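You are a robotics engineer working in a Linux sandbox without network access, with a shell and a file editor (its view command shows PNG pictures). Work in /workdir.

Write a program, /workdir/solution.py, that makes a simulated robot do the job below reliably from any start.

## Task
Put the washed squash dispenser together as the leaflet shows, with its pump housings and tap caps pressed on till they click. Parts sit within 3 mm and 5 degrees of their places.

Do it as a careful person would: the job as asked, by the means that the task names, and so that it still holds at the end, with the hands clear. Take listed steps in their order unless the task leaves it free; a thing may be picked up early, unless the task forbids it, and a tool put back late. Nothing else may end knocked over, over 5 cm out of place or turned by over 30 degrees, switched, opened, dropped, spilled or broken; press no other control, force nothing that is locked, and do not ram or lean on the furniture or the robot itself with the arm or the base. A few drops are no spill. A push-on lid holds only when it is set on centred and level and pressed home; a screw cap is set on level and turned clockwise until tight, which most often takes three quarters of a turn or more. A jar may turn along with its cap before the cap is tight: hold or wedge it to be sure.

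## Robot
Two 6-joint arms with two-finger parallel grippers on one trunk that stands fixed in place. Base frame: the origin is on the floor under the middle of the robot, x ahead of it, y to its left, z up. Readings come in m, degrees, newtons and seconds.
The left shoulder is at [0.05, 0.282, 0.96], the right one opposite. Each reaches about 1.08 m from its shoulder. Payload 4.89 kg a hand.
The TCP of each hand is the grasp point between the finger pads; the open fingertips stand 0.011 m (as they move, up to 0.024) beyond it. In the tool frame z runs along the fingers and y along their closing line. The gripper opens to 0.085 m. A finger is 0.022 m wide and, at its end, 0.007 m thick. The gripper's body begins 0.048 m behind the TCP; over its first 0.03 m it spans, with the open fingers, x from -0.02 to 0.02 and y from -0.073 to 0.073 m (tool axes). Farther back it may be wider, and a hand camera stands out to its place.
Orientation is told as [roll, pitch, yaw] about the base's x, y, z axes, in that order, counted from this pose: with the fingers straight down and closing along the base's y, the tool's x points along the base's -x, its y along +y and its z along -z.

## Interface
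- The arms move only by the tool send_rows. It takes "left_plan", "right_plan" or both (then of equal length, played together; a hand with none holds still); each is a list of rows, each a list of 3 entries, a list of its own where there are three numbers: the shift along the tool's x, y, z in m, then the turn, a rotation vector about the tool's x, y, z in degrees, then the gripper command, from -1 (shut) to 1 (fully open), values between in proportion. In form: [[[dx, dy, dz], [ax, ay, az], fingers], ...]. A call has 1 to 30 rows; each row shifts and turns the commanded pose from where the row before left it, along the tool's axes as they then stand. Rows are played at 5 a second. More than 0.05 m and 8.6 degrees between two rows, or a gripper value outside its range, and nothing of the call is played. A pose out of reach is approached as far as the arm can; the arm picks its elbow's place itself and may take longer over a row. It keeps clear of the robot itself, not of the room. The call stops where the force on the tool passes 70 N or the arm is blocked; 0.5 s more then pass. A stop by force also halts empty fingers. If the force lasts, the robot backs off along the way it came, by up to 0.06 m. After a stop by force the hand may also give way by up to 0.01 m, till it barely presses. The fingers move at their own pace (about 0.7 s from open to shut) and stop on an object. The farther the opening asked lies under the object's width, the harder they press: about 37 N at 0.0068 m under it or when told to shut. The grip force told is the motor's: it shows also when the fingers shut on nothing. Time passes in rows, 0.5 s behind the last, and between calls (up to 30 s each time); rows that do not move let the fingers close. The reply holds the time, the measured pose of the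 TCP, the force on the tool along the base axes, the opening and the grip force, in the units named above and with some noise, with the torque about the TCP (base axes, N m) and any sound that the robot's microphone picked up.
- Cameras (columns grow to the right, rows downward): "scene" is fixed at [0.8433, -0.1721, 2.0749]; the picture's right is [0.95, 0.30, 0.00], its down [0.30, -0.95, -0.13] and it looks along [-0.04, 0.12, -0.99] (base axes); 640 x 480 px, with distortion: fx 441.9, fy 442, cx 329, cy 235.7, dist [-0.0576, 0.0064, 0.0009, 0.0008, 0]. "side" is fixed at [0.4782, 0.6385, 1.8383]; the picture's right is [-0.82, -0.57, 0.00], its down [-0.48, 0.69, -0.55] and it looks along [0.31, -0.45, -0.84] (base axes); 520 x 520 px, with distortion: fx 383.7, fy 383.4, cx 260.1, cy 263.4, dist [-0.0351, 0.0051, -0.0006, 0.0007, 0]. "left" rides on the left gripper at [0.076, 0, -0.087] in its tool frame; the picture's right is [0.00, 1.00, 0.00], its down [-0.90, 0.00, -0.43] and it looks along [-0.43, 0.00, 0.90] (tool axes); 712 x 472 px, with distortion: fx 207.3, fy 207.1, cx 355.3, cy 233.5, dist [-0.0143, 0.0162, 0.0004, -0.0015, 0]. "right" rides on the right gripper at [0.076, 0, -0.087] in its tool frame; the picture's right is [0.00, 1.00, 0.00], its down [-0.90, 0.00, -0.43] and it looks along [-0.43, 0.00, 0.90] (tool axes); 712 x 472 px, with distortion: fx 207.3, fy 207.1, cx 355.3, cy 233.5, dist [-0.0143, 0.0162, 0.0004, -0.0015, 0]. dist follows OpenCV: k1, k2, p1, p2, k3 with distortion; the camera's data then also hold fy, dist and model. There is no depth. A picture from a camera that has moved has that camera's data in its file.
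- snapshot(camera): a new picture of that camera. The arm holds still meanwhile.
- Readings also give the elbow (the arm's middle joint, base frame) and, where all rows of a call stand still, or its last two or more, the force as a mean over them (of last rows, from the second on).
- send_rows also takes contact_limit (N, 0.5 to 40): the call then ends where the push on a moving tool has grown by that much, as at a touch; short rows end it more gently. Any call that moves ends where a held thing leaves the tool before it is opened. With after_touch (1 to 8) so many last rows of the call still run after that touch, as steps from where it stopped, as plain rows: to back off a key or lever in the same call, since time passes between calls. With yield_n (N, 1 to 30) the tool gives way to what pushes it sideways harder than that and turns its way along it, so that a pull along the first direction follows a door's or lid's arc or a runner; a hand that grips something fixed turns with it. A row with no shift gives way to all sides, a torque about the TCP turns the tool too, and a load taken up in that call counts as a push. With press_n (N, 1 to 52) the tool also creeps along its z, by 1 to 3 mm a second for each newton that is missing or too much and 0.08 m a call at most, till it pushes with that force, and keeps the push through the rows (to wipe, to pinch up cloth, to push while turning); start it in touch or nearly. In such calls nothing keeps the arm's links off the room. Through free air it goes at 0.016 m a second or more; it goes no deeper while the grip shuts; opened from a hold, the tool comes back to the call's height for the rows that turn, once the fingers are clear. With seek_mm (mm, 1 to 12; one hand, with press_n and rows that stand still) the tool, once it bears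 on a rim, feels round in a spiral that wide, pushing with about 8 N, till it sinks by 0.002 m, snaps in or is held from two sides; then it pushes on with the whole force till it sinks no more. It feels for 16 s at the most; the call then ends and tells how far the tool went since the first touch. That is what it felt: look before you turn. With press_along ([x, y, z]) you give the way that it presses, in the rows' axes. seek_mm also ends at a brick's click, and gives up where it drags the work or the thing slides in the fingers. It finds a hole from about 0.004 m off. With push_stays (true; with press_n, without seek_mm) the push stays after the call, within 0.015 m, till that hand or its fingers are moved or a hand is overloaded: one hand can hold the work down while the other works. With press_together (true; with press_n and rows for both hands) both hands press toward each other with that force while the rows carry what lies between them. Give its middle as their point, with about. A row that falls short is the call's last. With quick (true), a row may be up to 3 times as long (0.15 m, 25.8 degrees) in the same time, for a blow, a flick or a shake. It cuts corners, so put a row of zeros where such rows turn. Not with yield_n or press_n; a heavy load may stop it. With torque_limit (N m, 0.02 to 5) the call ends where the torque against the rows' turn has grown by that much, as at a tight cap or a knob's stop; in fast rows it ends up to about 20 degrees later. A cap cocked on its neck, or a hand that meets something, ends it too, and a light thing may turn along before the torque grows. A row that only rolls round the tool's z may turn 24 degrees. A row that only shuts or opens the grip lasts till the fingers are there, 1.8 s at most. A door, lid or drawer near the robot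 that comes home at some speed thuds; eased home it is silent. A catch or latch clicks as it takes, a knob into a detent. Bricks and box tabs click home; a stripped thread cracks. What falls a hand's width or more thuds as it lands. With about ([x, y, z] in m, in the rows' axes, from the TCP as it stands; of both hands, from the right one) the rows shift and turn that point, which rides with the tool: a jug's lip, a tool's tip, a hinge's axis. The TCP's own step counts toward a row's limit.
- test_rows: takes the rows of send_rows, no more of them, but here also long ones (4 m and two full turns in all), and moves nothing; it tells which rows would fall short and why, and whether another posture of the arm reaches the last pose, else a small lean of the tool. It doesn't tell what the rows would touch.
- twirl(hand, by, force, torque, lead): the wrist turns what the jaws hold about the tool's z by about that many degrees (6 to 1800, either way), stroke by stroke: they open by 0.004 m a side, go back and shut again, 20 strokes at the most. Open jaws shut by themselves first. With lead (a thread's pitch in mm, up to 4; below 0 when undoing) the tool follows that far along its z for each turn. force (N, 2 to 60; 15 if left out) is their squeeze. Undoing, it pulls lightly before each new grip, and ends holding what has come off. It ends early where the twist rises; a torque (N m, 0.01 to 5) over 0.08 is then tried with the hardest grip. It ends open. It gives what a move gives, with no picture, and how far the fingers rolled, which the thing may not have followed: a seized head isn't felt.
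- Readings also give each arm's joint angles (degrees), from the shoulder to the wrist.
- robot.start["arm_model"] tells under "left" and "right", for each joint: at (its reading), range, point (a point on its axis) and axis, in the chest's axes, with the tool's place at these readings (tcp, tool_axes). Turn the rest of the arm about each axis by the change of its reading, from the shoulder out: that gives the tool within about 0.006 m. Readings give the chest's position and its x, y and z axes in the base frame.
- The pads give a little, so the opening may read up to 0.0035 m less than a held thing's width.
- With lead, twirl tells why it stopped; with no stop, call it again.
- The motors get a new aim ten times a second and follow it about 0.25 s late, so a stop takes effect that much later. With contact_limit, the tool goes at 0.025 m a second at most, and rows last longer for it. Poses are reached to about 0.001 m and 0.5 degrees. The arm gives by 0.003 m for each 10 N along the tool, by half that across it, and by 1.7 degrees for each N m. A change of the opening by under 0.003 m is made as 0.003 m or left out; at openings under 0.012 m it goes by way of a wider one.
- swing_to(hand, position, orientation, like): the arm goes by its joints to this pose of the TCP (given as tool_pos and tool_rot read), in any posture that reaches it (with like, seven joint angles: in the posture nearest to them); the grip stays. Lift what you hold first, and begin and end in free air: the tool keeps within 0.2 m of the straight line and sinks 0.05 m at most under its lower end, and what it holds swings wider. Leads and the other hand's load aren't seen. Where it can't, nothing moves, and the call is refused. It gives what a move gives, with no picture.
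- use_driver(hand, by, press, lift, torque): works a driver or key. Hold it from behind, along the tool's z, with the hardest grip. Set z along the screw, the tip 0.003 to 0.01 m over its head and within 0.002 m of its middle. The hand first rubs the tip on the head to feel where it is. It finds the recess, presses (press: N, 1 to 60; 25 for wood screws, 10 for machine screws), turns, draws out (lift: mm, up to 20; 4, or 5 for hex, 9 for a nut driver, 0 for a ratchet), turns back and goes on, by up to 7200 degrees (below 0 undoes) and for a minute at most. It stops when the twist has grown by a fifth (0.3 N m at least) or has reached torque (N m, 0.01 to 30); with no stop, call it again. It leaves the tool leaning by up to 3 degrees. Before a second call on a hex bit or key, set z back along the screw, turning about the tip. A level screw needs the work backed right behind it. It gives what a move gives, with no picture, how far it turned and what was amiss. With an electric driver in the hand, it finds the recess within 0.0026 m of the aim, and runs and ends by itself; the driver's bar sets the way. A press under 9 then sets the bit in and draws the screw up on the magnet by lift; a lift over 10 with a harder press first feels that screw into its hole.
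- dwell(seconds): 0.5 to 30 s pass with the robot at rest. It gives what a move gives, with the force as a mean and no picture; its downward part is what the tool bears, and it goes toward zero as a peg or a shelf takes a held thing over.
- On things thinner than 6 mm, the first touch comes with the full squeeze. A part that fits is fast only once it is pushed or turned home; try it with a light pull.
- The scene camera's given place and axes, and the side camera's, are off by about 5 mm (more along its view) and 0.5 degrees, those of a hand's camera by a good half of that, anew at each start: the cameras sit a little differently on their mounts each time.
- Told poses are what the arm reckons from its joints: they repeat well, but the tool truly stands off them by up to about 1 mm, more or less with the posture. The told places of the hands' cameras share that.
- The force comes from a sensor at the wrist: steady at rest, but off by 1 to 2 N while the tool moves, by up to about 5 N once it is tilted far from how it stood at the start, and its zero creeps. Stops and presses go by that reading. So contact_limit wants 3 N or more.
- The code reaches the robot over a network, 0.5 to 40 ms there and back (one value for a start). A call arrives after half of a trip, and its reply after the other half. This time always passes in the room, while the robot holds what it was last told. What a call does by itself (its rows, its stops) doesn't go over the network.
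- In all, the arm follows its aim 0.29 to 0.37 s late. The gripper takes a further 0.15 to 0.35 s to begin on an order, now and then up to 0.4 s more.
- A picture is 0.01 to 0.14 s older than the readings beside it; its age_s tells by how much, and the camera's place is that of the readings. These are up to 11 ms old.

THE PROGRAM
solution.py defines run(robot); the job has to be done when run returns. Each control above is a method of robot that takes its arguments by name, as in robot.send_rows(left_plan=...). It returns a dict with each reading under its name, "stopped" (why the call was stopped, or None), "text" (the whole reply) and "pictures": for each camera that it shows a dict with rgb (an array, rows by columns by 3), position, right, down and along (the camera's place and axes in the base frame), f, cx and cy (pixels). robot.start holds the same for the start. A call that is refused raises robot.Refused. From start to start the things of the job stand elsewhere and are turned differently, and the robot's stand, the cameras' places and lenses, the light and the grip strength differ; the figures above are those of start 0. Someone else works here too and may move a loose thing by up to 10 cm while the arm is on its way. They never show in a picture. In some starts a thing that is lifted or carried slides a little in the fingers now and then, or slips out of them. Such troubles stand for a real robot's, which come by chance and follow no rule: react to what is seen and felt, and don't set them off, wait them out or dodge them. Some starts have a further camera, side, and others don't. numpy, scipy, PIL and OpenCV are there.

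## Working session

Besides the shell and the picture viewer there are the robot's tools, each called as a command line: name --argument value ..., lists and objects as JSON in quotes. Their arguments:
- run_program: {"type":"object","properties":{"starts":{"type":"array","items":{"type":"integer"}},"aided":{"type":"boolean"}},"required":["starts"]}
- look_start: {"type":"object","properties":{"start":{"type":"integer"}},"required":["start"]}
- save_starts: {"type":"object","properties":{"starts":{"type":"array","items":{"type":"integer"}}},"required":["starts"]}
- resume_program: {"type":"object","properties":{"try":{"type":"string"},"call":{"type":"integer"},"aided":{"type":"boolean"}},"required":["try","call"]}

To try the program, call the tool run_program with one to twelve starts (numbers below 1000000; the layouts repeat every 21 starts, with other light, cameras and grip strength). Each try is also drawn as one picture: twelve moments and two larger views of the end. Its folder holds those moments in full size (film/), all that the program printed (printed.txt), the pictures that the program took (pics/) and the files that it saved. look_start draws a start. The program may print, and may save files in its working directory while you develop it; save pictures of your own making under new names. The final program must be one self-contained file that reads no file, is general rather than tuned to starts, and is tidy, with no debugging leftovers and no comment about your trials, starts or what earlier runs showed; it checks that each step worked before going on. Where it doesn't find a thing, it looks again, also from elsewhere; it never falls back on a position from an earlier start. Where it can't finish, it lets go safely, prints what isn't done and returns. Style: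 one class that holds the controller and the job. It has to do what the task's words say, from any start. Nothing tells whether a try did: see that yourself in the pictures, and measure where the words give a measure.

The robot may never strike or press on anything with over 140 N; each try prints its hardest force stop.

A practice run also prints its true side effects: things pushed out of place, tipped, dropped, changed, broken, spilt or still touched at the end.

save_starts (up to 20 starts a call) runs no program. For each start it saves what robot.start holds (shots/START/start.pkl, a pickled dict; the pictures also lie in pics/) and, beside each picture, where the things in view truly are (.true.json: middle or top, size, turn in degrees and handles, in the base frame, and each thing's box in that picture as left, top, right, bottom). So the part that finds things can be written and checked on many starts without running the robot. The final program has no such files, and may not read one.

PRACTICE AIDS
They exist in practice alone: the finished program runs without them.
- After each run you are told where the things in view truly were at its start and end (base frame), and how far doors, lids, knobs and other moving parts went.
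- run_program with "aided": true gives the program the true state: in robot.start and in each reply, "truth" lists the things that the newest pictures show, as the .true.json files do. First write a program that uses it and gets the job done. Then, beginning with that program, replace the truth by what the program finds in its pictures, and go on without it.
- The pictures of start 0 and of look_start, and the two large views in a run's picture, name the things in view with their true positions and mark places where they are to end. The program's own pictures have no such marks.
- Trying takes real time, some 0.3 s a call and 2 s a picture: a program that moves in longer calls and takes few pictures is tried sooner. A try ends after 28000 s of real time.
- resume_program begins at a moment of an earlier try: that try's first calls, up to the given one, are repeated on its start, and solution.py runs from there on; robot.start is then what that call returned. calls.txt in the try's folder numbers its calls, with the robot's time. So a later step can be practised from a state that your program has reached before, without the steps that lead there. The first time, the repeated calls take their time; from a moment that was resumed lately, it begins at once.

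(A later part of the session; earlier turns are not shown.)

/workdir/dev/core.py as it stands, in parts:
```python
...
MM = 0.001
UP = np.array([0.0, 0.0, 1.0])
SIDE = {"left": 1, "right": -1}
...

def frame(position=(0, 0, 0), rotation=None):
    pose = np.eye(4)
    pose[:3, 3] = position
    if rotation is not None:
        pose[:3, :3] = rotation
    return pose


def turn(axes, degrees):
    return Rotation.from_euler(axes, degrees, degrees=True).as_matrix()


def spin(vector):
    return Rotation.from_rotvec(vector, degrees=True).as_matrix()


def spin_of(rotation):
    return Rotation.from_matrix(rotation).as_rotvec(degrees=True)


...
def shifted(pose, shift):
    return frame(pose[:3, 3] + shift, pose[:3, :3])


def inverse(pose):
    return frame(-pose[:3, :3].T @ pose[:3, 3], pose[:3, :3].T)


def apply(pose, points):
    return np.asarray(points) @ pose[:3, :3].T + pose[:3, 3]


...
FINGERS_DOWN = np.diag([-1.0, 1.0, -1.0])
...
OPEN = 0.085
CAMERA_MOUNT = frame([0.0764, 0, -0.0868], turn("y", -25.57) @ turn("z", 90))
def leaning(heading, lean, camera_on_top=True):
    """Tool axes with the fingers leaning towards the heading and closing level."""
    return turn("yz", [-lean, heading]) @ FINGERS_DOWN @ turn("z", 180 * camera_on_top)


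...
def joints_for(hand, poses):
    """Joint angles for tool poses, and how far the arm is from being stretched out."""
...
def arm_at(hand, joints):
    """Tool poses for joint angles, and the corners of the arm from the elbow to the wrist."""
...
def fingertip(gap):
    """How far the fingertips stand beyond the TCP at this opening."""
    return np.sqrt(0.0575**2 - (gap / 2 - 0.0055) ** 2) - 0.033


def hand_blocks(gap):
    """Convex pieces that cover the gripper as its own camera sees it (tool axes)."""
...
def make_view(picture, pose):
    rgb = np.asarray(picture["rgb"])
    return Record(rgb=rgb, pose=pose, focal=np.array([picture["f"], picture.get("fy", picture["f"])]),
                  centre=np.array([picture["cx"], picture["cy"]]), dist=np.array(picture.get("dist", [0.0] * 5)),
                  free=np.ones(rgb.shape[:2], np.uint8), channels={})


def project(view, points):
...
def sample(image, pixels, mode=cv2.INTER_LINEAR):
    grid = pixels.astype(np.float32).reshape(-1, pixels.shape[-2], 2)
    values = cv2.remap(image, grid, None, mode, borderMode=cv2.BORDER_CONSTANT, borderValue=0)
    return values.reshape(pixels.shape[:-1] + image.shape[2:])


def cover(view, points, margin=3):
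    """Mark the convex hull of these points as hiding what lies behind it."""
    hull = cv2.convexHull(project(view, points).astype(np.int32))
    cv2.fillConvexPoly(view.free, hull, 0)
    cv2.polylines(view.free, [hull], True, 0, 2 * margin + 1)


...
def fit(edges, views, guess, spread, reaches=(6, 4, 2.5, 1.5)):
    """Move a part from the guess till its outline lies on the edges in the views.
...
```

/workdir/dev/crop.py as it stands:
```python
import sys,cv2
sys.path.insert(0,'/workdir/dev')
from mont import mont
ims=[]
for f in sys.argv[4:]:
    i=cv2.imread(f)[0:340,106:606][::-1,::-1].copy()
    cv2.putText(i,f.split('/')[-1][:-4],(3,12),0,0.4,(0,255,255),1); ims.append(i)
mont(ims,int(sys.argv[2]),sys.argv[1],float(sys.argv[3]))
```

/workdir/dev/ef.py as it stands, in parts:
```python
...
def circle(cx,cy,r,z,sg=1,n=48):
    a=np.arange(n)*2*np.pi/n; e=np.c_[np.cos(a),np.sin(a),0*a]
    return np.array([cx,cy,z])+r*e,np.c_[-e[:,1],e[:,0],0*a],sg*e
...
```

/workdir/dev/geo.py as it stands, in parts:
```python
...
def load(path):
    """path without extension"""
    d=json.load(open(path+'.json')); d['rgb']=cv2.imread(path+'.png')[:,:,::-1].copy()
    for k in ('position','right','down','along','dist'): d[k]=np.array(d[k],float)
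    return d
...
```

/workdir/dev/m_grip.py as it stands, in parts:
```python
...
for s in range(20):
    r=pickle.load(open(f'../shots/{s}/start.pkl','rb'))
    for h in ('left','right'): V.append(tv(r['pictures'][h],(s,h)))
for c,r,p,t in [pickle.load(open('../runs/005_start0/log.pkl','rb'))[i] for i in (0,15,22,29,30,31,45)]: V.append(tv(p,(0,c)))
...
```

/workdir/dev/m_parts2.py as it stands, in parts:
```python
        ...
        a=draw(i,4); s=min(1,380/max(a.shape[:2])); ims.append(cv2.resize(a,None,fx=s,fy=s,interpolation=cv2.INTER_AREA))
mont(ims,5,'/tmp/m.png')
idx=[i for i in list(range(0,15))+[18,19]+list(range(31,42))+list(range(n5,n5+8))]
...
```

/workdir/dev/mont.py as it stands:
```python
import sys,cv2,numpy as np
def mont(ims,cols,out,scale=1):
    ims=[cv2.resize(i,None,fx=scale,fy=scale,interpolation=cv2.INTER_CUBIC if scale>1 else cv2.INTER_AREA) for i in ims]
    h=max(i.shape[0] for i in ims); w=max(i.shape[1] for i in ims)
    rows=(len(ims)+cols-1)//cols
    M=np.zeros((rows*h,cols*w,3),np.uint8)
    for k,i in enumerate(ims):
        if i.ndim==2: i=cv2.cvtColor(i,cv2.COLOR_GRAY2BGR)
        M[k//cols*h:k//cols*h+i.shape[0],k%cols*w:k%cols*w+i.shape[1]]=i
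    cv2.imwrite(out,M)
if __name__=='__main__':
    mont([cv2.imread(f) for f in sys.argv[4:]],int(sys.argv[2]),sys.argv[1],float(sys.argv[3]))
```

```bash
cd /workdir; python3 dev/crop.py /tmp/m1.png 3 1.2 runs/005_start0/pics/0{19,22,24,29,33,39}_left.png; ls runs/004_start0/pics | grep png | tr '\n' ' '; python3 - <<'E'
import sys,pickle,numpy as np,cv2
sys.path.insert(0,'dev')
from core import *
from mont import mont
ims=[]
for s in range(20):
    st=pickle.load(open(f'shots/{s}/start.pkl','rb'))
    p=st['pictures']['scene']
    pose=frame(p['position'],np.c_[p['right'],p['down'],p['along']])
    v=make_view(p,pose)
    xs,ys=np.meshgrid(np.arange(1.3,0.3,-0.0025),np.arange(0.75,-0.85,-0.0025),indexing='ij')
    if s==14: xs,ys=np.meshgrid(np.arange(1.3,0.1,-0.003),np.arange(0.4,-1.5,-0.003),indexing='ij')
    im=sample(v.rgb,project(v,np.stack([xs,ys,0*xs+0.75],-1)),cv2.INTER_CUBIC)[...,::-1].copy()
    cv2.putText(im,str(s),(5,25),0,0.9,(0,255,255),2)
    ims.append(im)
mont(ims[:9],3,'/tmp/l1.png');mont(ims[9:18],3,'/tmp/l2.png');mont(ims[18:],3,'/tmp/l3.png')
E
```

```text
000_left.png 000_right.png 000_scene.png 000_side.png 003_left.png 006_left.png 008_left.png 010_left.png 012_left.png 015_left.png 017_left.png 019_left.png 022_left.png 024_left.png 026_left.png 028_left.png 031_left.png 033_left.png 035_left.png 037_left.png 040_left.png 042_left.png 044_left.png 048_right.png 050_right.png 053_right.png 055_right.png 057_right.png 059_right.png 062_right.png 064_right.png 066_right.png 069_right.png 071_right.png 
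```

View /tmp/m1.png

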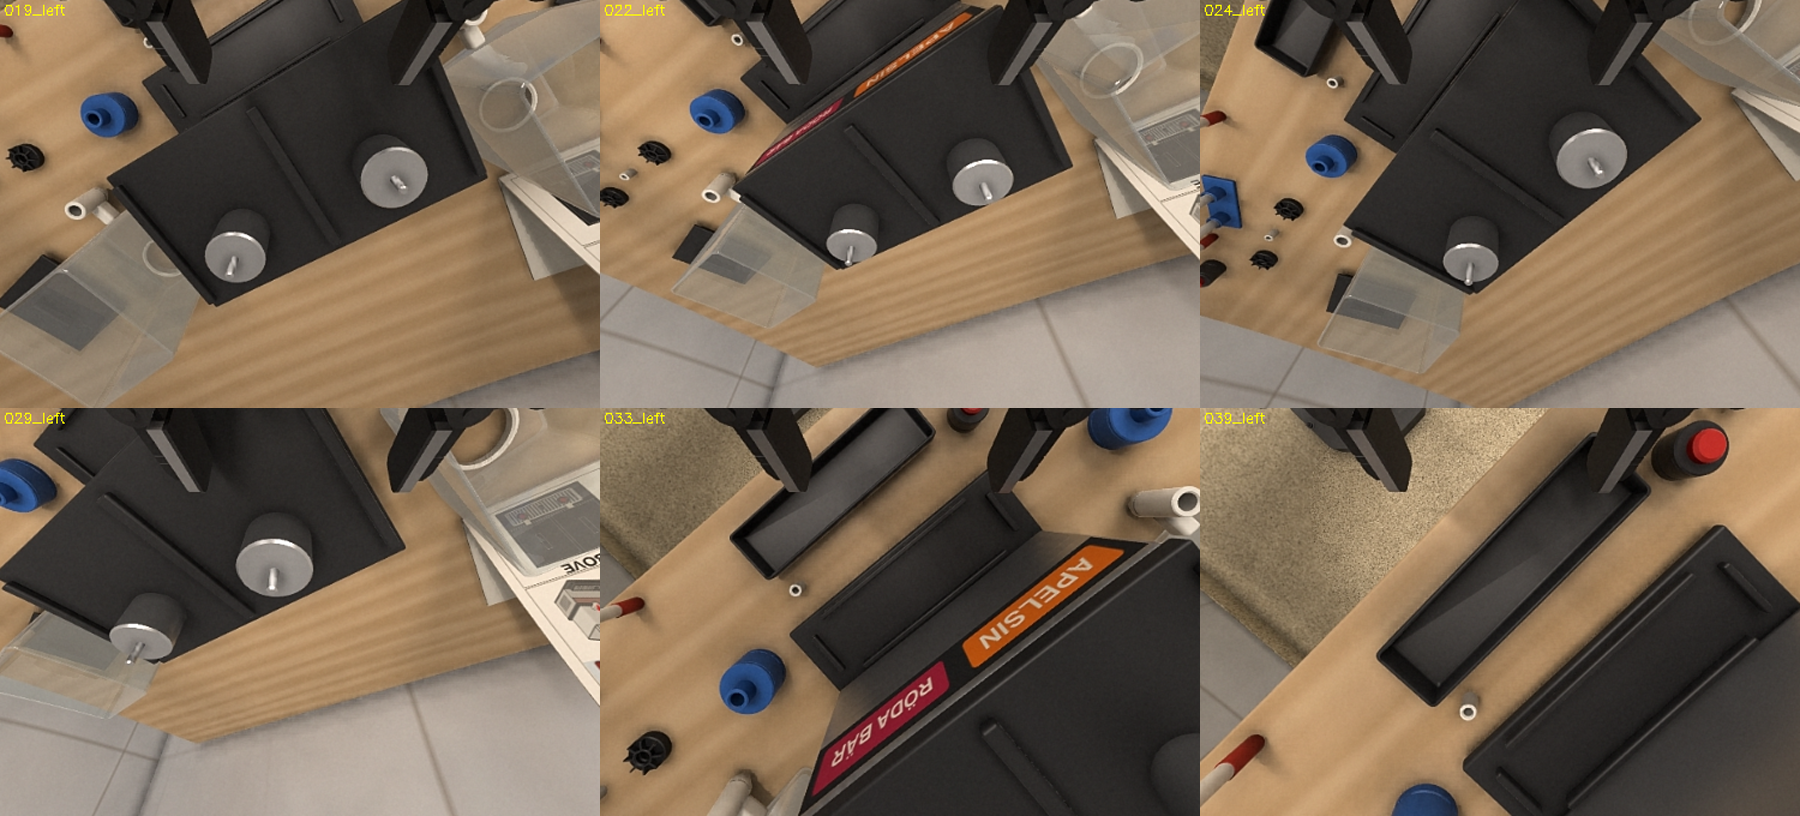

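View /tmp/l1.png

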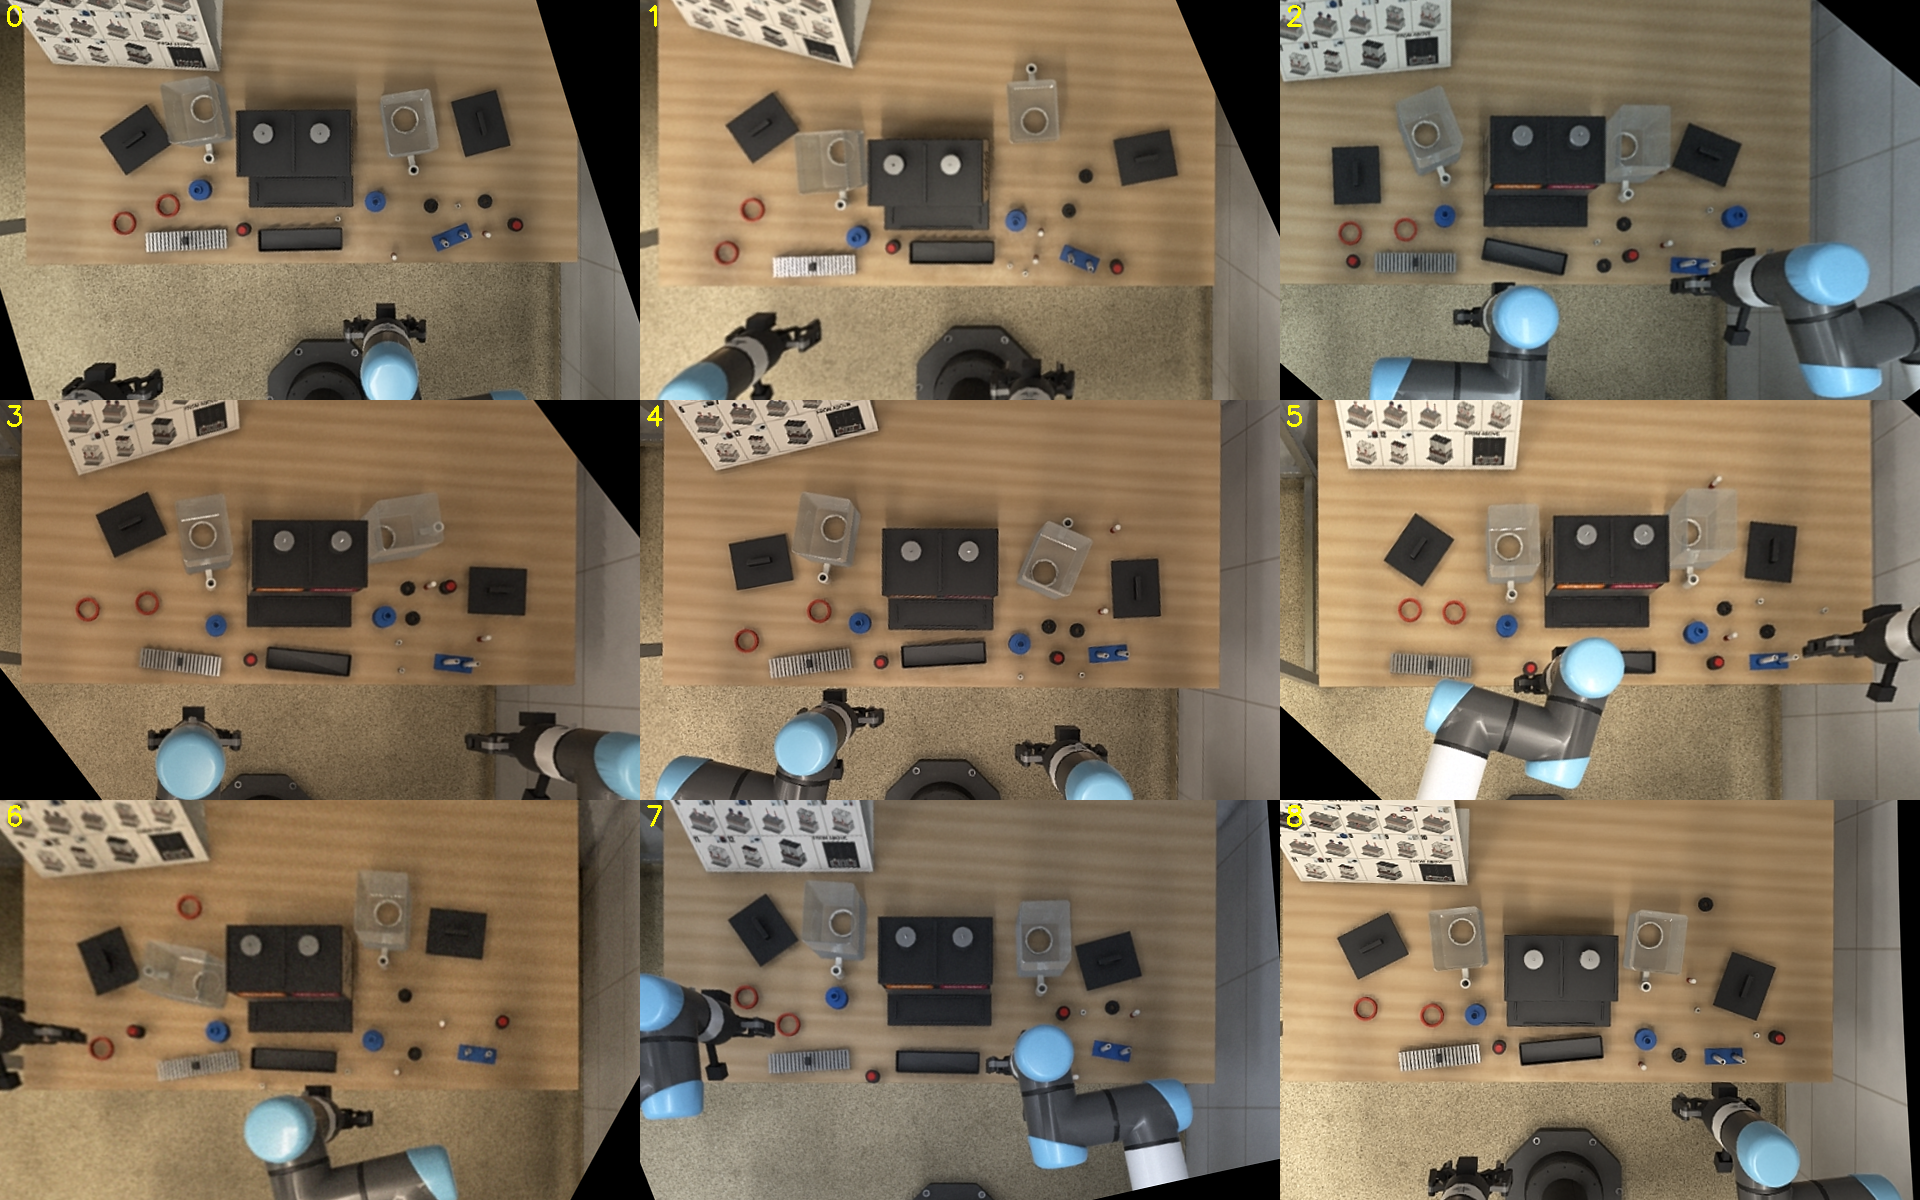

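View /tmp/l2.png

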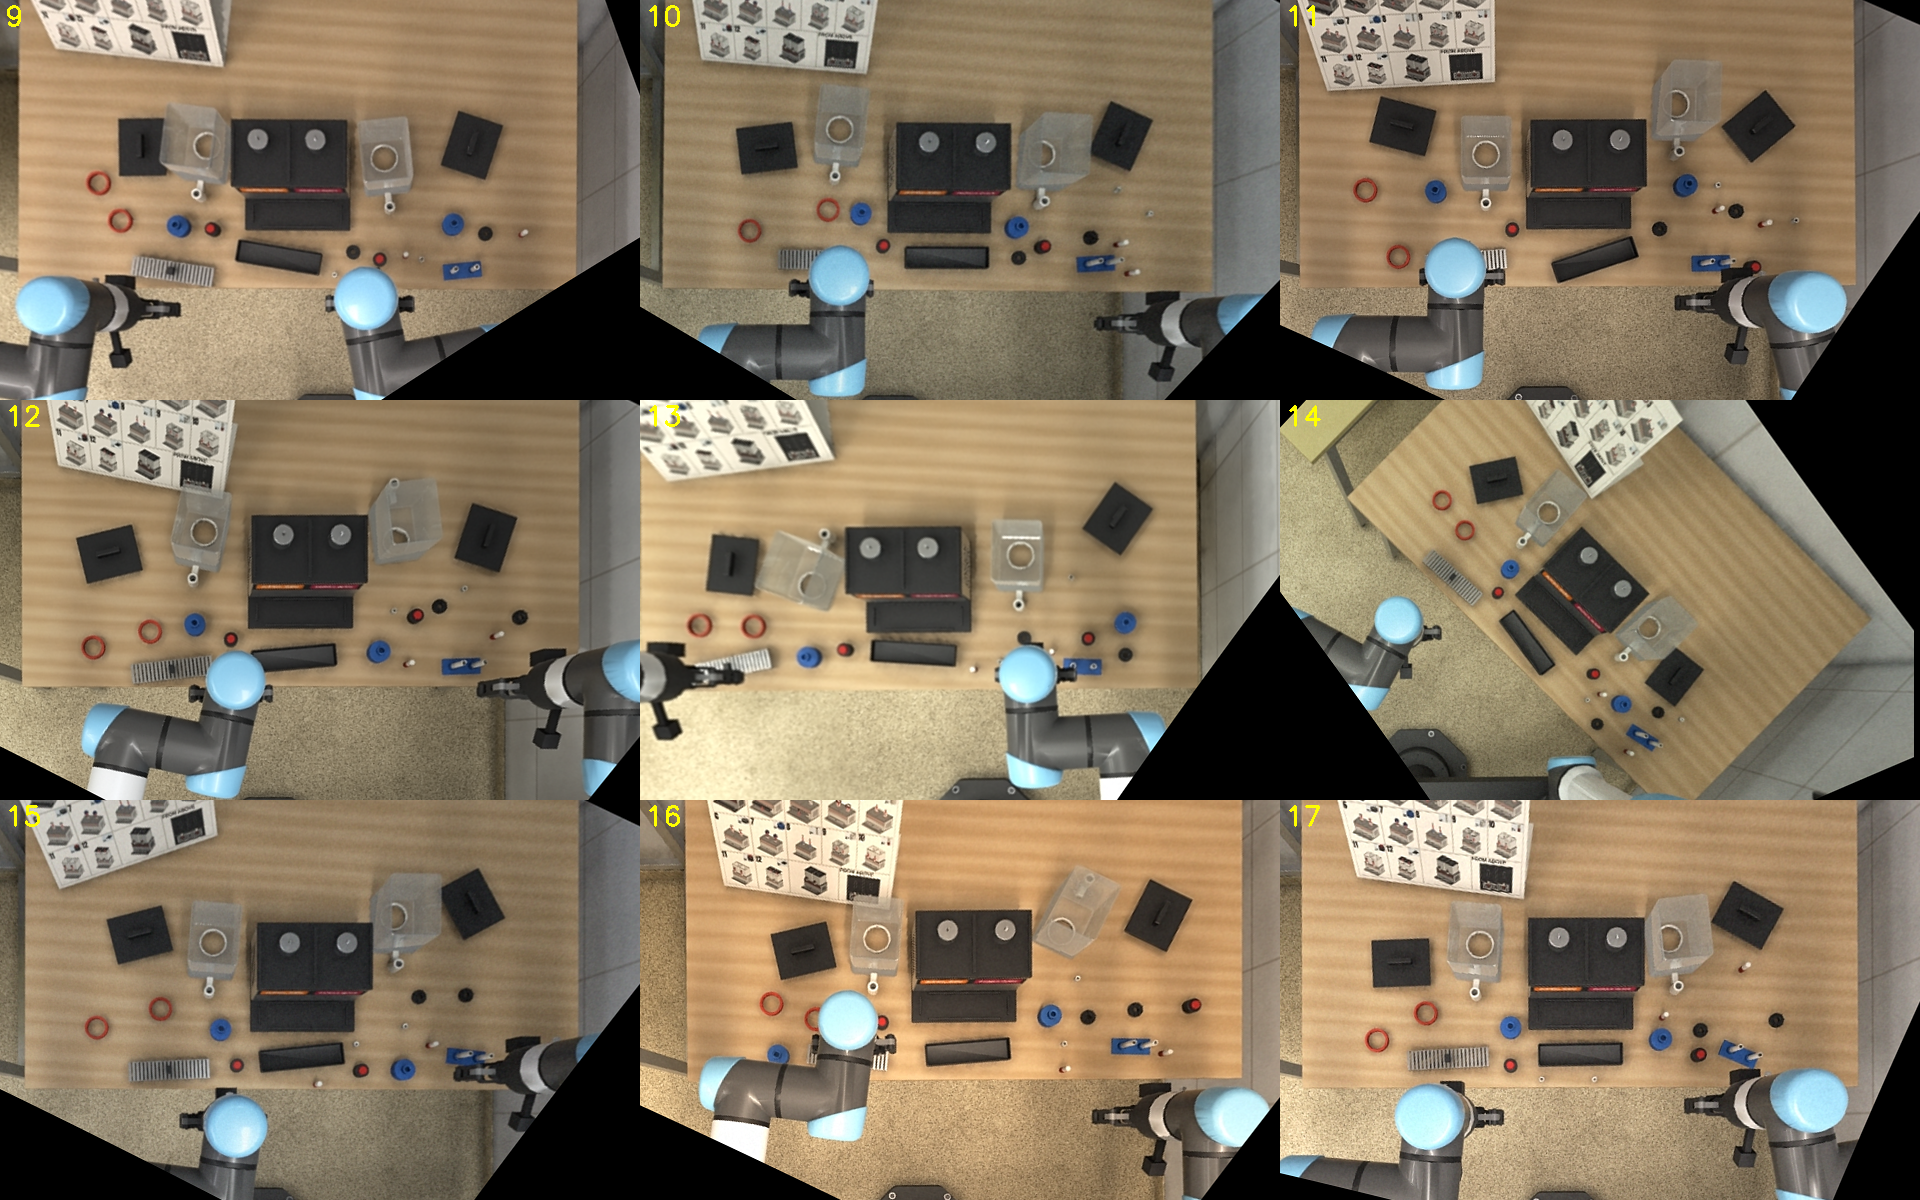

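```bash
cd /workdir; cat > dev/exp.py <<'E'


import pickle
TABLE = 0.74
np.set_printoptions(precision=2, suppress=True, linewidth=200)
EDGES = dict(seal=seal_edges, bush=bush_edges, impeller=impeller_edges, housing=housing_edges, tube=tube_edges,
             piston=piston_edges, cap=cap_edges, pan=pan_edges, grid=grid_edges, lid=lid_edges, bowl=bowl_edges, base=base_edges)
MOUNTS = {}


def show(pose):
    return f"{pose[:3,3]/MM} rpy {Rotation.from_matrix(pose[:3,:3]).as_euler('xyz',degrees=True)}"


def pinch(point, heading, lean, gap):
    """Tool pose with the lowest finger corner at the height of the point, and the point under the pads."""
    axes = leaning(heading, lean)
    edge = axes @ [-0.009 * np.clip(lean / 45, -1, 1), 0, fingertip(gap)]
    corner = axes @ [-0.011 * np.sign(lean), 0, fingertip(gap)]
    return frame(np.array(point) - [edge[0], edge[1], corner[2]], axes)


class X:
    def __init__(s, robot, mounts=None):
        s.robot = robot; s.reply = robot.start; s.log = []
        s.aim = {h: s.tool(h) for h in SIDE}
        s.fingers = {h: min(s.gap(h), OPEN) if s.reply[h + '_grip_force'] < 5 else 0 for h in SIDE}
        s.mount = dict(mounts or {})
        for h in SIDE:
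            if h not in s.mount:
                v = make_view(robot.start['pictures'][h], CAMERA_MOUNT)
                f = fit(gripper_edges, [v], np.eye(4), [3, 3, 3, .3, .3, .3], (20, 14, 8, 4, 2, 1.5))
                s.mount[h] = inverse(f.pose) @ CAMERA_MOUNT
                print('mount', h, np.array2string(s.mount[h], precision=7, separator=','), f.score)

    def tool(s, h):
        return frame(s.reply[h + '_tool_pos'], turn('xyz', s.reply[h + '_tool_rot']) @ FINGERS_DOWN)

    def gap(s, h): return s.reply[h + '_finger_gap']
    def force(s, h): return np.array(s.reply[h + '_wrist_force'])

    def rep(s, tag, h):
        t = s.tool(h)
        print(f"[{tag}] {h} t={s.reply['clock']} p={t[:3,3]/MM} aim-p={(s.aim[h][:3,3]-t[:3,3])/MM} rot={spin_of(s.aim[h][:3,:3]@t[:3,:3].T)} F={s.force(h)} T={s.reply[h+'_torque']} gap={s.gap(h)/MM:.1f} g={s.reply[h+'_grip_force']}")

    def play(s, h, poses, **options):
        for first in range(0, len(poses), 30):
            rows = []
            for pose in poses[first:first + 30]:
                step = inverse(s.aim[h]) @ pose
                rows.append([step[:3, 3].tolist(), spin_of(step[:3, :3]).tolist(), float(np.clip(2 * s.fingers[h] / OPEN - 1, -1, 1))])
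                s.aim[h] = pose
            s.reply = s.robot.send_rows(**{h + '_plan': rows}, **options)
            extra = [l for l in s.reply['text'].split('\n') if not l.startswith(('left_', 'right_', 'clock', 'chest'))]
            if extra and extra != ['done']: print('   TEXT', extra)
            if s.reply['stopped']:
                s.aim[h] = s.tool(h)
                return False
        return True

    def move(s, h, pose, step=0.04, still=0, **options):
        a = s.aim[h]; rv = spin_of(pose[:3, :3] @ a[:3, :3].T); d = pose[:3, 3] - a[:3, 3]
        n = int(max(1, np.ceil(np.linalg.norm(d) / step), np.ceil(np.linalg.norm(rv) / 8)))
        return s.play(h, [frame(a[:3, 3] + d * t, spin(rv * t) @ a[:3, :3]) for t in np.arange(1, n + 1) / n] + [pose] * still, **options)

    def swing(s, h, pose, still=2):
        a = joints_for(h, s.aim[h])[0]; b, slack = joints_for(h, pose)
        if slack < 0.003 or abs(b[5]) > 173: raise Exception(f'unreachable {b} {slack}')
        for n in range(1, 200):
            ps = arm_at(h, a + (b - a) * (np.arange(n + 1) / n)[:, None])[0]
            if np.linalg.norm(np.diff(ps[:, :3, 3], axis=0), axis=1).max() < 0.045 and max(np.linalg.norm(spin_of(p[:3, :3].T @ q[:3, :3])) for p, q in zip(ps, ps[1:])) < 8.3: break
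        return s.play(h, list(ps[1:]) + [pose] * still)

    def settle(s, h, pose, n=3):
        s.move(h, pose, still=3)
        for i in range(n):
            s.aim[h] = s.tool(h)
            miss = inverse(s.aim[h]) @ pose
            if np.linalg.norm(miss[:3, 3]) < 0.00015 and np.linalg.norm(spin_of(miss[:3, :3])) < 0.15: break
            print('   settle', miss[:3, 3] / MM, spin_of(miss[:3, :3]))
            s.move(h, pose, still=3)

    def grip(s, h, gap):
        s.fingers[h] = gap
        s.play(h, [s.aim[h]]); s.rep('grip', h)

    def look(s, h, tag=''):
        o = s.robot.snapshot(camera=h)
        v = make_view(o['pictures'][h], s.tool(h) @ s.mount[h])
        for block in hand_blocks(s.gap(h)): cover(v, apply(s.tool(h), block), 1)
        s.truth = o.get('truth')
        s.log.append(dict(tag=tag, hand=h, pic=dict(o['pictures'][h]), tool=s.tool(h), mount=s.mount[h], gap=s.gap(h), truth=s.truth))
        return v

    def save(s): pickle.dump(s.log, open('log.pkl', 'wb'))

    def tell(s, name):
        for t in s.truth or []:
            if name in t['name']: print('   truth', t['name'], t['centre'], t['yaw'], t['tilt'], t['foot_top_z'])

    def lower(s, h, depth, limit=4, step=0.002):
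        ok = s.move(h, shifted(s.aim[h], -depth * UP), step=step, contact_limit=limit)
        s.rep('lower', h); return ok
E
cat > dev/e1.py <<'E'


def run(robot):
    x = X(robot)
    try:
        # photos of the right hand
        x.swing('right', frame([0.6, -0.12, 1.05], leaning(180, 0)))
        for hd, ln, p in [(-90, 80, [0.56, 0.06, 1.08]), (-90, 60, [0.56, 0.06, 1.14])]:
            x.swing('left', frame(p, leaning(hd, ln)), 3)
            for g in (0.085, 0.03, 0.0):
                x.grip('right', g); x.look('left', 'hand')
            x.swing('right', frame([0.6, -0.16, 1.05], leaning(90, 0)), 3)
            for g in (0.085, 0.03, 0.0):
                x.grip('right', g); x.look('left', 'hand'); x.log[-1]['other'] = x.tool('right')
            x.swing('right', frame([0.6, -0.12, 1.05], leaning(180, 0)), 3)
            for k in x.log[-6:-3]: k['other'] = x.tool('right')
        x.grip('right', 0.085)
        x.swing('right', frame([0.6, -0.4, 1.1], leaning(180, 0)))
        h = 'left'
        p = frame([0.9, 0.07, 0.97], leaning(-35, 40))
        x.swing(h, p, 0); x.rep('arrive', h)
        for i in range(3): x.play(h, [x.aim[h]] * 2); x.rep('still', h)
        for d in ([.2, 0, 0], [.2, 0, 0], [.2, 0, 0], [-.2, 0, 0], [-.2, 0, 0], [0, .3, 0], [0, .3, 0], [0, -.3, 0], [0, -.3, 0], [0, 0, -.3], [0, 0, -.3], [0, 0, .3], [0, 0, -10], [0, 0, 10], [0, 0, -30], [30, 0, 0], [0, 30, 0]):
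            x.move(h, shifted(x.aim[h], np.array(d) * MM), still=2); x.rep(str(d), h)
        x.settle(h, p); x.rep('settled', h)
        x.lower(h, 0.02); x.play(h, [x.aim[h]] * 2); x.rep('still', h)
    finally:
        x.save()
E
cat dev/core.py dev/exp.py dev/e1.py > solution.py; python3 -c "import solution"
```

```text
(no output)
```

run_program --starts '[0]' --aided true

```text
start 0: the program ran to its end; ended at 82 s after 60 calls; force stops 0; side effects: none; picture: runs/006_start0/film.png
truly, at the start (base frame, m): drip pan middle [0.697, 0.001, 0.751], turned -89.0 degrees; drip grid middle [0.697, 0.286, 0.755], turned -88.0 degrees; bowl seal middle [0.74, 0.447, 0.745], turned 0.0 degrees; pump bush middle [0.749, -0.093, 0.747], turned -74.0 degrees; impeller middle [0.78, -0.327, 0.746], turned -125.0 degrees; spray tube middle [0.69, -0.357, 0.777], turned -67.0 degrees; dispenser bowl middle [0.983, 0.233, 0.808], turned -81.0 degrees; tap piston middle [0.655, -0.233, 0.762], turned -1.0 degrees; bowl lid middle [0.95, 0.413, 0.755], turned -146.0 degrees; bowl seal middle [0.784, 0.336, 0.745], turned 158.0 degrees; pump bush middle [0.779, -0.394, 0.747], turned -89.0 degrees; impeller middle [0.79, -0.464, 0.746], turned 54.0 degrees; spray tube middle [0.71, -0.403, 0.777], turned -67.0 degrees; dispenser bowl middle [0.951, -0.269, 0.808], turned -81.0 degrees; tap piston middle [0.709, -0.463, 0.762], turned -37.0 degrees; bowl lid middle [0.986, -0.453, 0.755], turned -76.0 degrees
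truly, at the end (base frame, m): drip pan middle [0.697, 0.001, 0.751], turned -89.0 degrees; drip grid middle [0.697, 0.286, 0.755], turned -88.0 degrees; bowl seal middle [0.74, 0.447, 0.745], turned 0.0 degrees; pump bush middle [0.749, -0.093, 0.747], turned -74.0 degrees; impeller middle [0.78, -0.327, 0.746], turned -125.0 degrees; spray tube middle [0.69, -0.357, 0.777], turned -67.0 degrees; dispenser bowl middle [0.983, 0.233, 0.808], turned -81.0 degrees; tap piston middle [0.655, -0.233, 0.762], turned -1.0 degrees; bowl lid middle [0.95, 0.413, 0.755], turned -146.0 degrees; bowl seal middle [0.784, 0.336, 0.745], turned 158.0 degrees; pump bush middle [0.779, -0.394, 0.747], turned -89.0 degrees; impeller middle [0.79, -0.464, 0.746], turned 54.0 degrees; spray tube middle [0.71, -0.403, 0.777], turned -67.0 degrees; dispenser bowl middle [0.951, -0.269, 0.808], turned -81.0 degrees; tap piston middle [0.709, -0.463, 0.762], turned -37.0 degrees; bowl lid middle [0.986, -0.453, 0.755], turned -76.0 degrees
ft t=64.0 p=[900.4  70.2 969.9] aim-p=[-0.2 -0.2 -0.5] rot=[0.18 0.12 0.06] F=[-3.   2.9 -1.8] T=[-0.34, -0.49, -0.09] gap=85.3 g=0.1
   TEXT ["left joints allow a turn about the tool's z of: [330.0, -10.0]"]
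[[0, 0, 0.3]] left t=65.2 p=[900.4  70.2 969.9] aim-p=[-0.2 -0.2 -0.2] rot=[0.11 0.16 0.  ] F=[-3.   3.  -1.6] T=[-0.34, -0.47, -0.08] gap=85.3 g=0.0
   TEXT ["left joints allow a turn about the tool's z of: [330.0, -10.0]"]
[[0, 0, -10]] left t=66.5 p=[900.4  70.1 959.8] aim-p=[-0.2 -0.1 -0.1] rot=[0.18 0.12 0.06] F=[-3.8  3.1 -1. ] T=[-0.31, -0.51, -0.04] gap=85.3 g=0.0
   TEXT ["left joints allow a turn about the tool's z of: [330.0, -10.0]"]
[[0, 0, 10]] left t=67.8 p=[900.3  70.1 969.9] aim-p=[-0.1 -0.1 -0.2] rot=[0.11 0.16 0.  ] F=[-3.4  2.7 -2.1] T=[-0.34, -0.55, -0.06] gap=85.3 g=0.0
   TEXT ["left joints allow a turn about the tool's z of: [330.0, -10.0]"]
[[0, 0, -30]] left t=69.0 p=[900.1  70.2 939.4] aim-p=[ 0.1 -0.2  0.3] rot=[0.11 0.16 0.  ] F=[-4.   2.6 -1.4] T=[-0.29, -0.56, -0.01] gap=85.3 g=0.0
   TEXT ["left joints allow a turn about the tool's z of: [330.0, -10.0]"]
[[30, 0, 0]] left t=70.3 p=[929.1  70.4 939.6] aim-p=[ 1.1 -0.4  0.1] rot=[0.12 0.04 0.06] F=[-4.3  3.6 -1.8] T=[-0.44, -0.62, -0.08] gap=85.3 g=0.0
   TEXT ["left joints allow a turn about the tool's z of: [330.0, -10.0]"]
[[0, 30, 0]] left t=71.6 p=[929.7 100.4 939.6] aim-p=[ 0.5 -0.4  0.1] rot=[0.11 0.16 0.  ] F=[-3.7  2.4 -2. ] T=[-0.31, -0.57, 0.0] gap=85.3 g=0.1
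   TEXT ["left joints allow a turn about the tool's z of: [330.0, -10.0]"]
   settle [0.18 0.57 0.41] [ 0.  -0.2 -0. ]
   TEXT ["left joints allow a turn about the tool's z of: [330.0, -10.0]"]
   settle [ 0.28  0.28 -0.42] [-0.21  0.2  -0.23]
   TEXT ["left joints allow a turn about the tool's z of: [330.0, -10.0]"]
   settle [-0.01 -0.54  0.38] [0.41 0.1  0.23]
   TEXT ["left joints allow a turn about the tool's z of: [330.0, -10.0]"]
[settled] left t=77.7 p=[900.4  69.9 970.2] aim-p=[-0.4  0.1 -0.2] rot=[0.18 0.12 0.06] F=[-3.4  3.  -1.6] T=[-0.35, -0.52, -0.07] gap=85.3 g=0.1
   TEXT ["left joints allow a turn about the tool's z of: [330.0, -10.0]"]
[lower] left t=80.5 p=[899.9  70.  949.7] aim-p=[0.1 0.  0.3] rot=[0.11 0.16 0.  ] F=[-2.8  3.3 -1.4] T=[-0.35, -0.42, -0.11] gap=85.3 g=0.0
   TEXT ["left joints allow a turn about the tool's z of: [330.0, -10.0]"]
[still] left t=81.6 p=[899.9  70.1 949.6] aim-p=[ 0.1 -0.1  0.4] rot=[0.18 0.12 0.06] F=[-3.2  3.4 -1.3] T=[-0.36, -0.46, -0.1] gap=85.3 g=0.1
```

```bash
cd /workdir; grep -v "joints allow" runs/006_start0/printed.txt | grep -v '^\[grip' | cut -c1-200 | head -32; cat > dev/v1.py <<'E'
import sys,pickle,numpy as np,cv2
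sys.path.insert(0,'/workdir/dev')
from core import *
from mont import mont
log=pickle.load(open('/workdir/runs/006_start0/log.pkl','rb'))
ims=[]
for i in (0,2,3,5):
    k=log[i]; v=make_view(k['pic'],k['tool']@k['mount']); T=k['other']
    # rectify on the plane through the tool axis
    a,z=np.meshgrid(np.arange(-130,130,.5),np.arange(-260,40,.5))
    pts=np.stack([a,0*a,z],-1) if i<3 else np.stack([0*a,a,z],-1)
    im=sample(v.rgb,project(v,apply(T,pts*MM)),cv2.INTER_CUBIC)[...,::-1].copy()
    im=(255*(im/255.)**0.6).astype(np.uint8)
    for u in range(-120,130,20):
        cv2.putText(im,str(u),(int((u+130)*2)-10,595),0,0.35,(0,255,255),1)
        for w in range(-260,40,20): cv2.circle(im,(int((u+130)*2),int((w+260)*2)),1,(0,255,0),-1)
    for w in range(-240,40,20): cv2.putText(im,str(w),(0,int((w+260)*2)+4),0,0.35,(0,255,255),1)
    print(apply(inverse(T),v.pose[:3,3]))
    ims.append(im)
mont(ims,4,'/tmp/m.png')
E
python3 dev/v1.py
```

```text
mount left [[ 0.001815 ,-0.9022045,-0.4313047, 0.0758463],
 [ 0.9999967, 0.0024218,-0.0008578,-0.0004502],
 [ 0.0018184,-0.4313017, 0.9022059,-0.0826789],
 [ 0.       , 0.       , 0.       , 1.       ]] 0.9387755102040817
mount right [[-0.0059275,-0.9018666,-0.431974 , 0.0760702],
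 [ 0.9999801,-0.0044062,-0.0045225, 0.0031762],
 [ 0.0021753,-0.4319921, 0.9018747,-0.0881768],
 [ 0.       , 0.       , 0.       , 1.       ]] 0.8724489795918368
[arrive] left t=46.8 p=[900.1  70.3 969.7] aim-p=[-0.1 -0.3  0.3] rot=[ 0.19 -0.13  0.09] F=[-3.2  2.7 -1.1] T=[-0.3, -0.47, -0.04] gap=85.3 g=0.1
[still] left t=47.8 p=[900.3  70.1 969.9] aim-p=[-0.3 -0.1  0.1] rot=[0.11 0.16 0.  ] F=[-3.5  2.4 -1.5] T=[-0.29, -0.53, -0.01] gap=85.3 g=0.0
[still] left t=48.9 p=[900.3  70.1 970. ] aim-p=[-0.3 -0.1  0. ] rot=[0.11 0.16 0.  ] F=[-3.4  3.1 -1.5] T=[-0.36, -0.52, -0.07] gap=85.3 g=0.1
[still] left t=50.0 p=[900.3  70.1 970. ] aim-p=[-0.3 -0.1  0. ] rot=[0.11 0.16 0.  ] F=[-3.6  3.  -1.3] T=[-0.34, -0.53, -0.06] gap=85.3 g=0.0
[[0.2, 0, 0]] left t=51.2 p=[900.3  70.1 970. ] aim-p=[-0.1 -0.1  0. ] rot=[0.11 0.16 0.  ] F=[-3.4  2.9 -1.6] T=[-0.33, -0.52, -0.05] gap=85.3 g=0.1
[[0.2, 0, 0]] left t=52.5 p=[900.3  70.1 970. ] aim-p=[ 0.1 -0.1  0. ] rot=[0.18 0.12 0.06] F=[-3.4  3.  -1.4] T=[-0.34, -0.5, -0.07] gap=85.3 g=0.1
[[0.2, 0, 0]] left t=53.8 p=[900.3  70.1 970. ] aim-p=[ 0.3 -0.1  0. ] rot=[0.11 0.16 0.  ] F=[-3.1  2.7 -1.2] T=[-0.29, -0.45, -0.06] gap=85.3 g=0.0
[[-0.2, 0, 0]] left t=55.1 p=[900.3  70.1 970. ] aim-p=[ 0.1 -0.1  0. ] rot=[0.18 0.12 0.06] F=[-3.2  2.9 -1.6] T=[-0.34, -0.51, -0.08] gap=85.3 g=0.0
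[[-0.2, 0, 0]] left t=56.3 p=[900.3  70.1 970. ] aim-p=[-0.1 -0.1  0. ] rot=[0.18 0.12 0.06] F=[-3.3  2.7 -1.5] T=[-0.31, -0.49, -0.05] gap=85.3 g=0.2
[[0, 0.3, 0]] left t=57.6 p=[900.3  70.1 970. ] aim-p=[-0.1  0.2  0. ] rot=[0.11 0.16 0.  ] F=[-3.1  2.8 -1.5] T=[-0.32, -0.47, -0.07] gap=85.3 g=0.1
[[0, 0.3, 0]] left t=58.9 p=[900.   71.1 969.7] aim-p=[ 0.2 -0.5  0.3] rot=[0.11 0.16 0.  ] F=[-2.8  2.3 -1.5] T=[-0.28, -0.43, -0.05] gap=85.3 g=0.2
[[0, -0.3, 0]] left t=60.1 p=[900.   71.  969.7] aim-p=[ 0.2 -0.7  0.3] rot=[0.18 0.12 0.06] F=[-3.1  2.3 -1.7] T=[-0.28, -0.49, -0.04] gap=85.3 g=0.0
[[0, -0.3, 0]] left t=61.4 p=[900.4  70.2 969.8] aim-p=[-0.2 -0.2  0.2] rot=[0.06 0.08 0.  ] F=[-3.2  3.2 -1.7] T=[-0.38, -0.5, -0.1] gap=85.3 g=0.1
[[0, 0, -0.3]] left t=62.7 p=[900.4  70.2 969.9] aim-p=[-0.2 -0.2 -0.2] rot=[0.11 0.16 0.  ] F=[-3.4  2.5 -2. ] T=[-0.32, -0.55, -0.04] gap=85.3 g=0.1
[[0, 0, -0.3]] left t=64.0 p=[900.4  70.2 969.9] aim-p=[-0.2 -0.2 -0.5] rot=[0.18 0.12 0.06] F=[-3.   2.9 -1.8] T=[-0.34, -0.49, -0.09] gap=85.3 g=0.1
[[0, 0, 0.3]] left t=65.2 p=[900.4  70.2 969.9] aim-p=[-0.2 -0.2 -0.2] rot=[0.11 0.16 0.  ] F=[-3.   3.  -1.6] T=[-0.34, -0.47, -0.08] gap=85.3 g=0.0
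[[0, 0, -10]] left t=66.5 p=[900.4  70.1 959.8] aim-p=[-0.2 -0.1 -0.1] rot=[0.18 0.12 0.06] F=[-3.8  3.1 -1. ] T=[-0.31, -0.51, -0.04] gap=85.3 g=0.0
[[0, 0, 10]] left t=67.8 p=[900.3  70.1 969.9] aim-p=[-0.1 -0.1 -0.2] rot=[0.11 0.16 0.  ] F=[-3.4  2.7 -2.1] T=[-0.34, -0.55, -0.06] gap=85.3 g=0.0
[[0, 0, -30]] left t=69.0 p=[900.1  70.2 939.4] aim-p=[ 0.1 -0.2  0.3] rot=[0.11 0.16 0.  ] F=[-4.   2.6 -1.4] T=[-0.29, -0.56, -0.01] gap=85.3 g=0.0
[[30, 0, 0]] left t=70.3 p=[929.1  70.4 939.6] aim-p=[ 1.1 -0.4  0.1] rot=[0.12 0.04 0.06] F=[-4.3  3.6 -1.8] T=[-0.44, -0.62, -0.08] gap=85.3 g=0.0
[[0, 30, 0]] left t=71.6 p=[929.7 100.4 939.6] aim-p=[ 0.5 -0.4  0.1] rot=[0.11 0.16 0.  ] F=[-3.7  2.4 -2. ] T=[-0.31, -0.57, 0.0] gap=85.3 g=0.1
   settle [0.18 0.57 0.41] [ 0.  -0.2 -0. ]
   settle [ 0.28  0.28 -0.42] [-0.21  0.2  -0.23]
   settle [-0.01 -0.54  0.38] [0.41 0.1  0.23]
[ 0.0396688   0.24882213 -0.11968212]
[ 0.03966898  0.24882213 -0.11978212]
[ 0.28839854 -0.04029676 -0.11854519]
[ 0.28839889 -0.04029676 -0.11864519]
```

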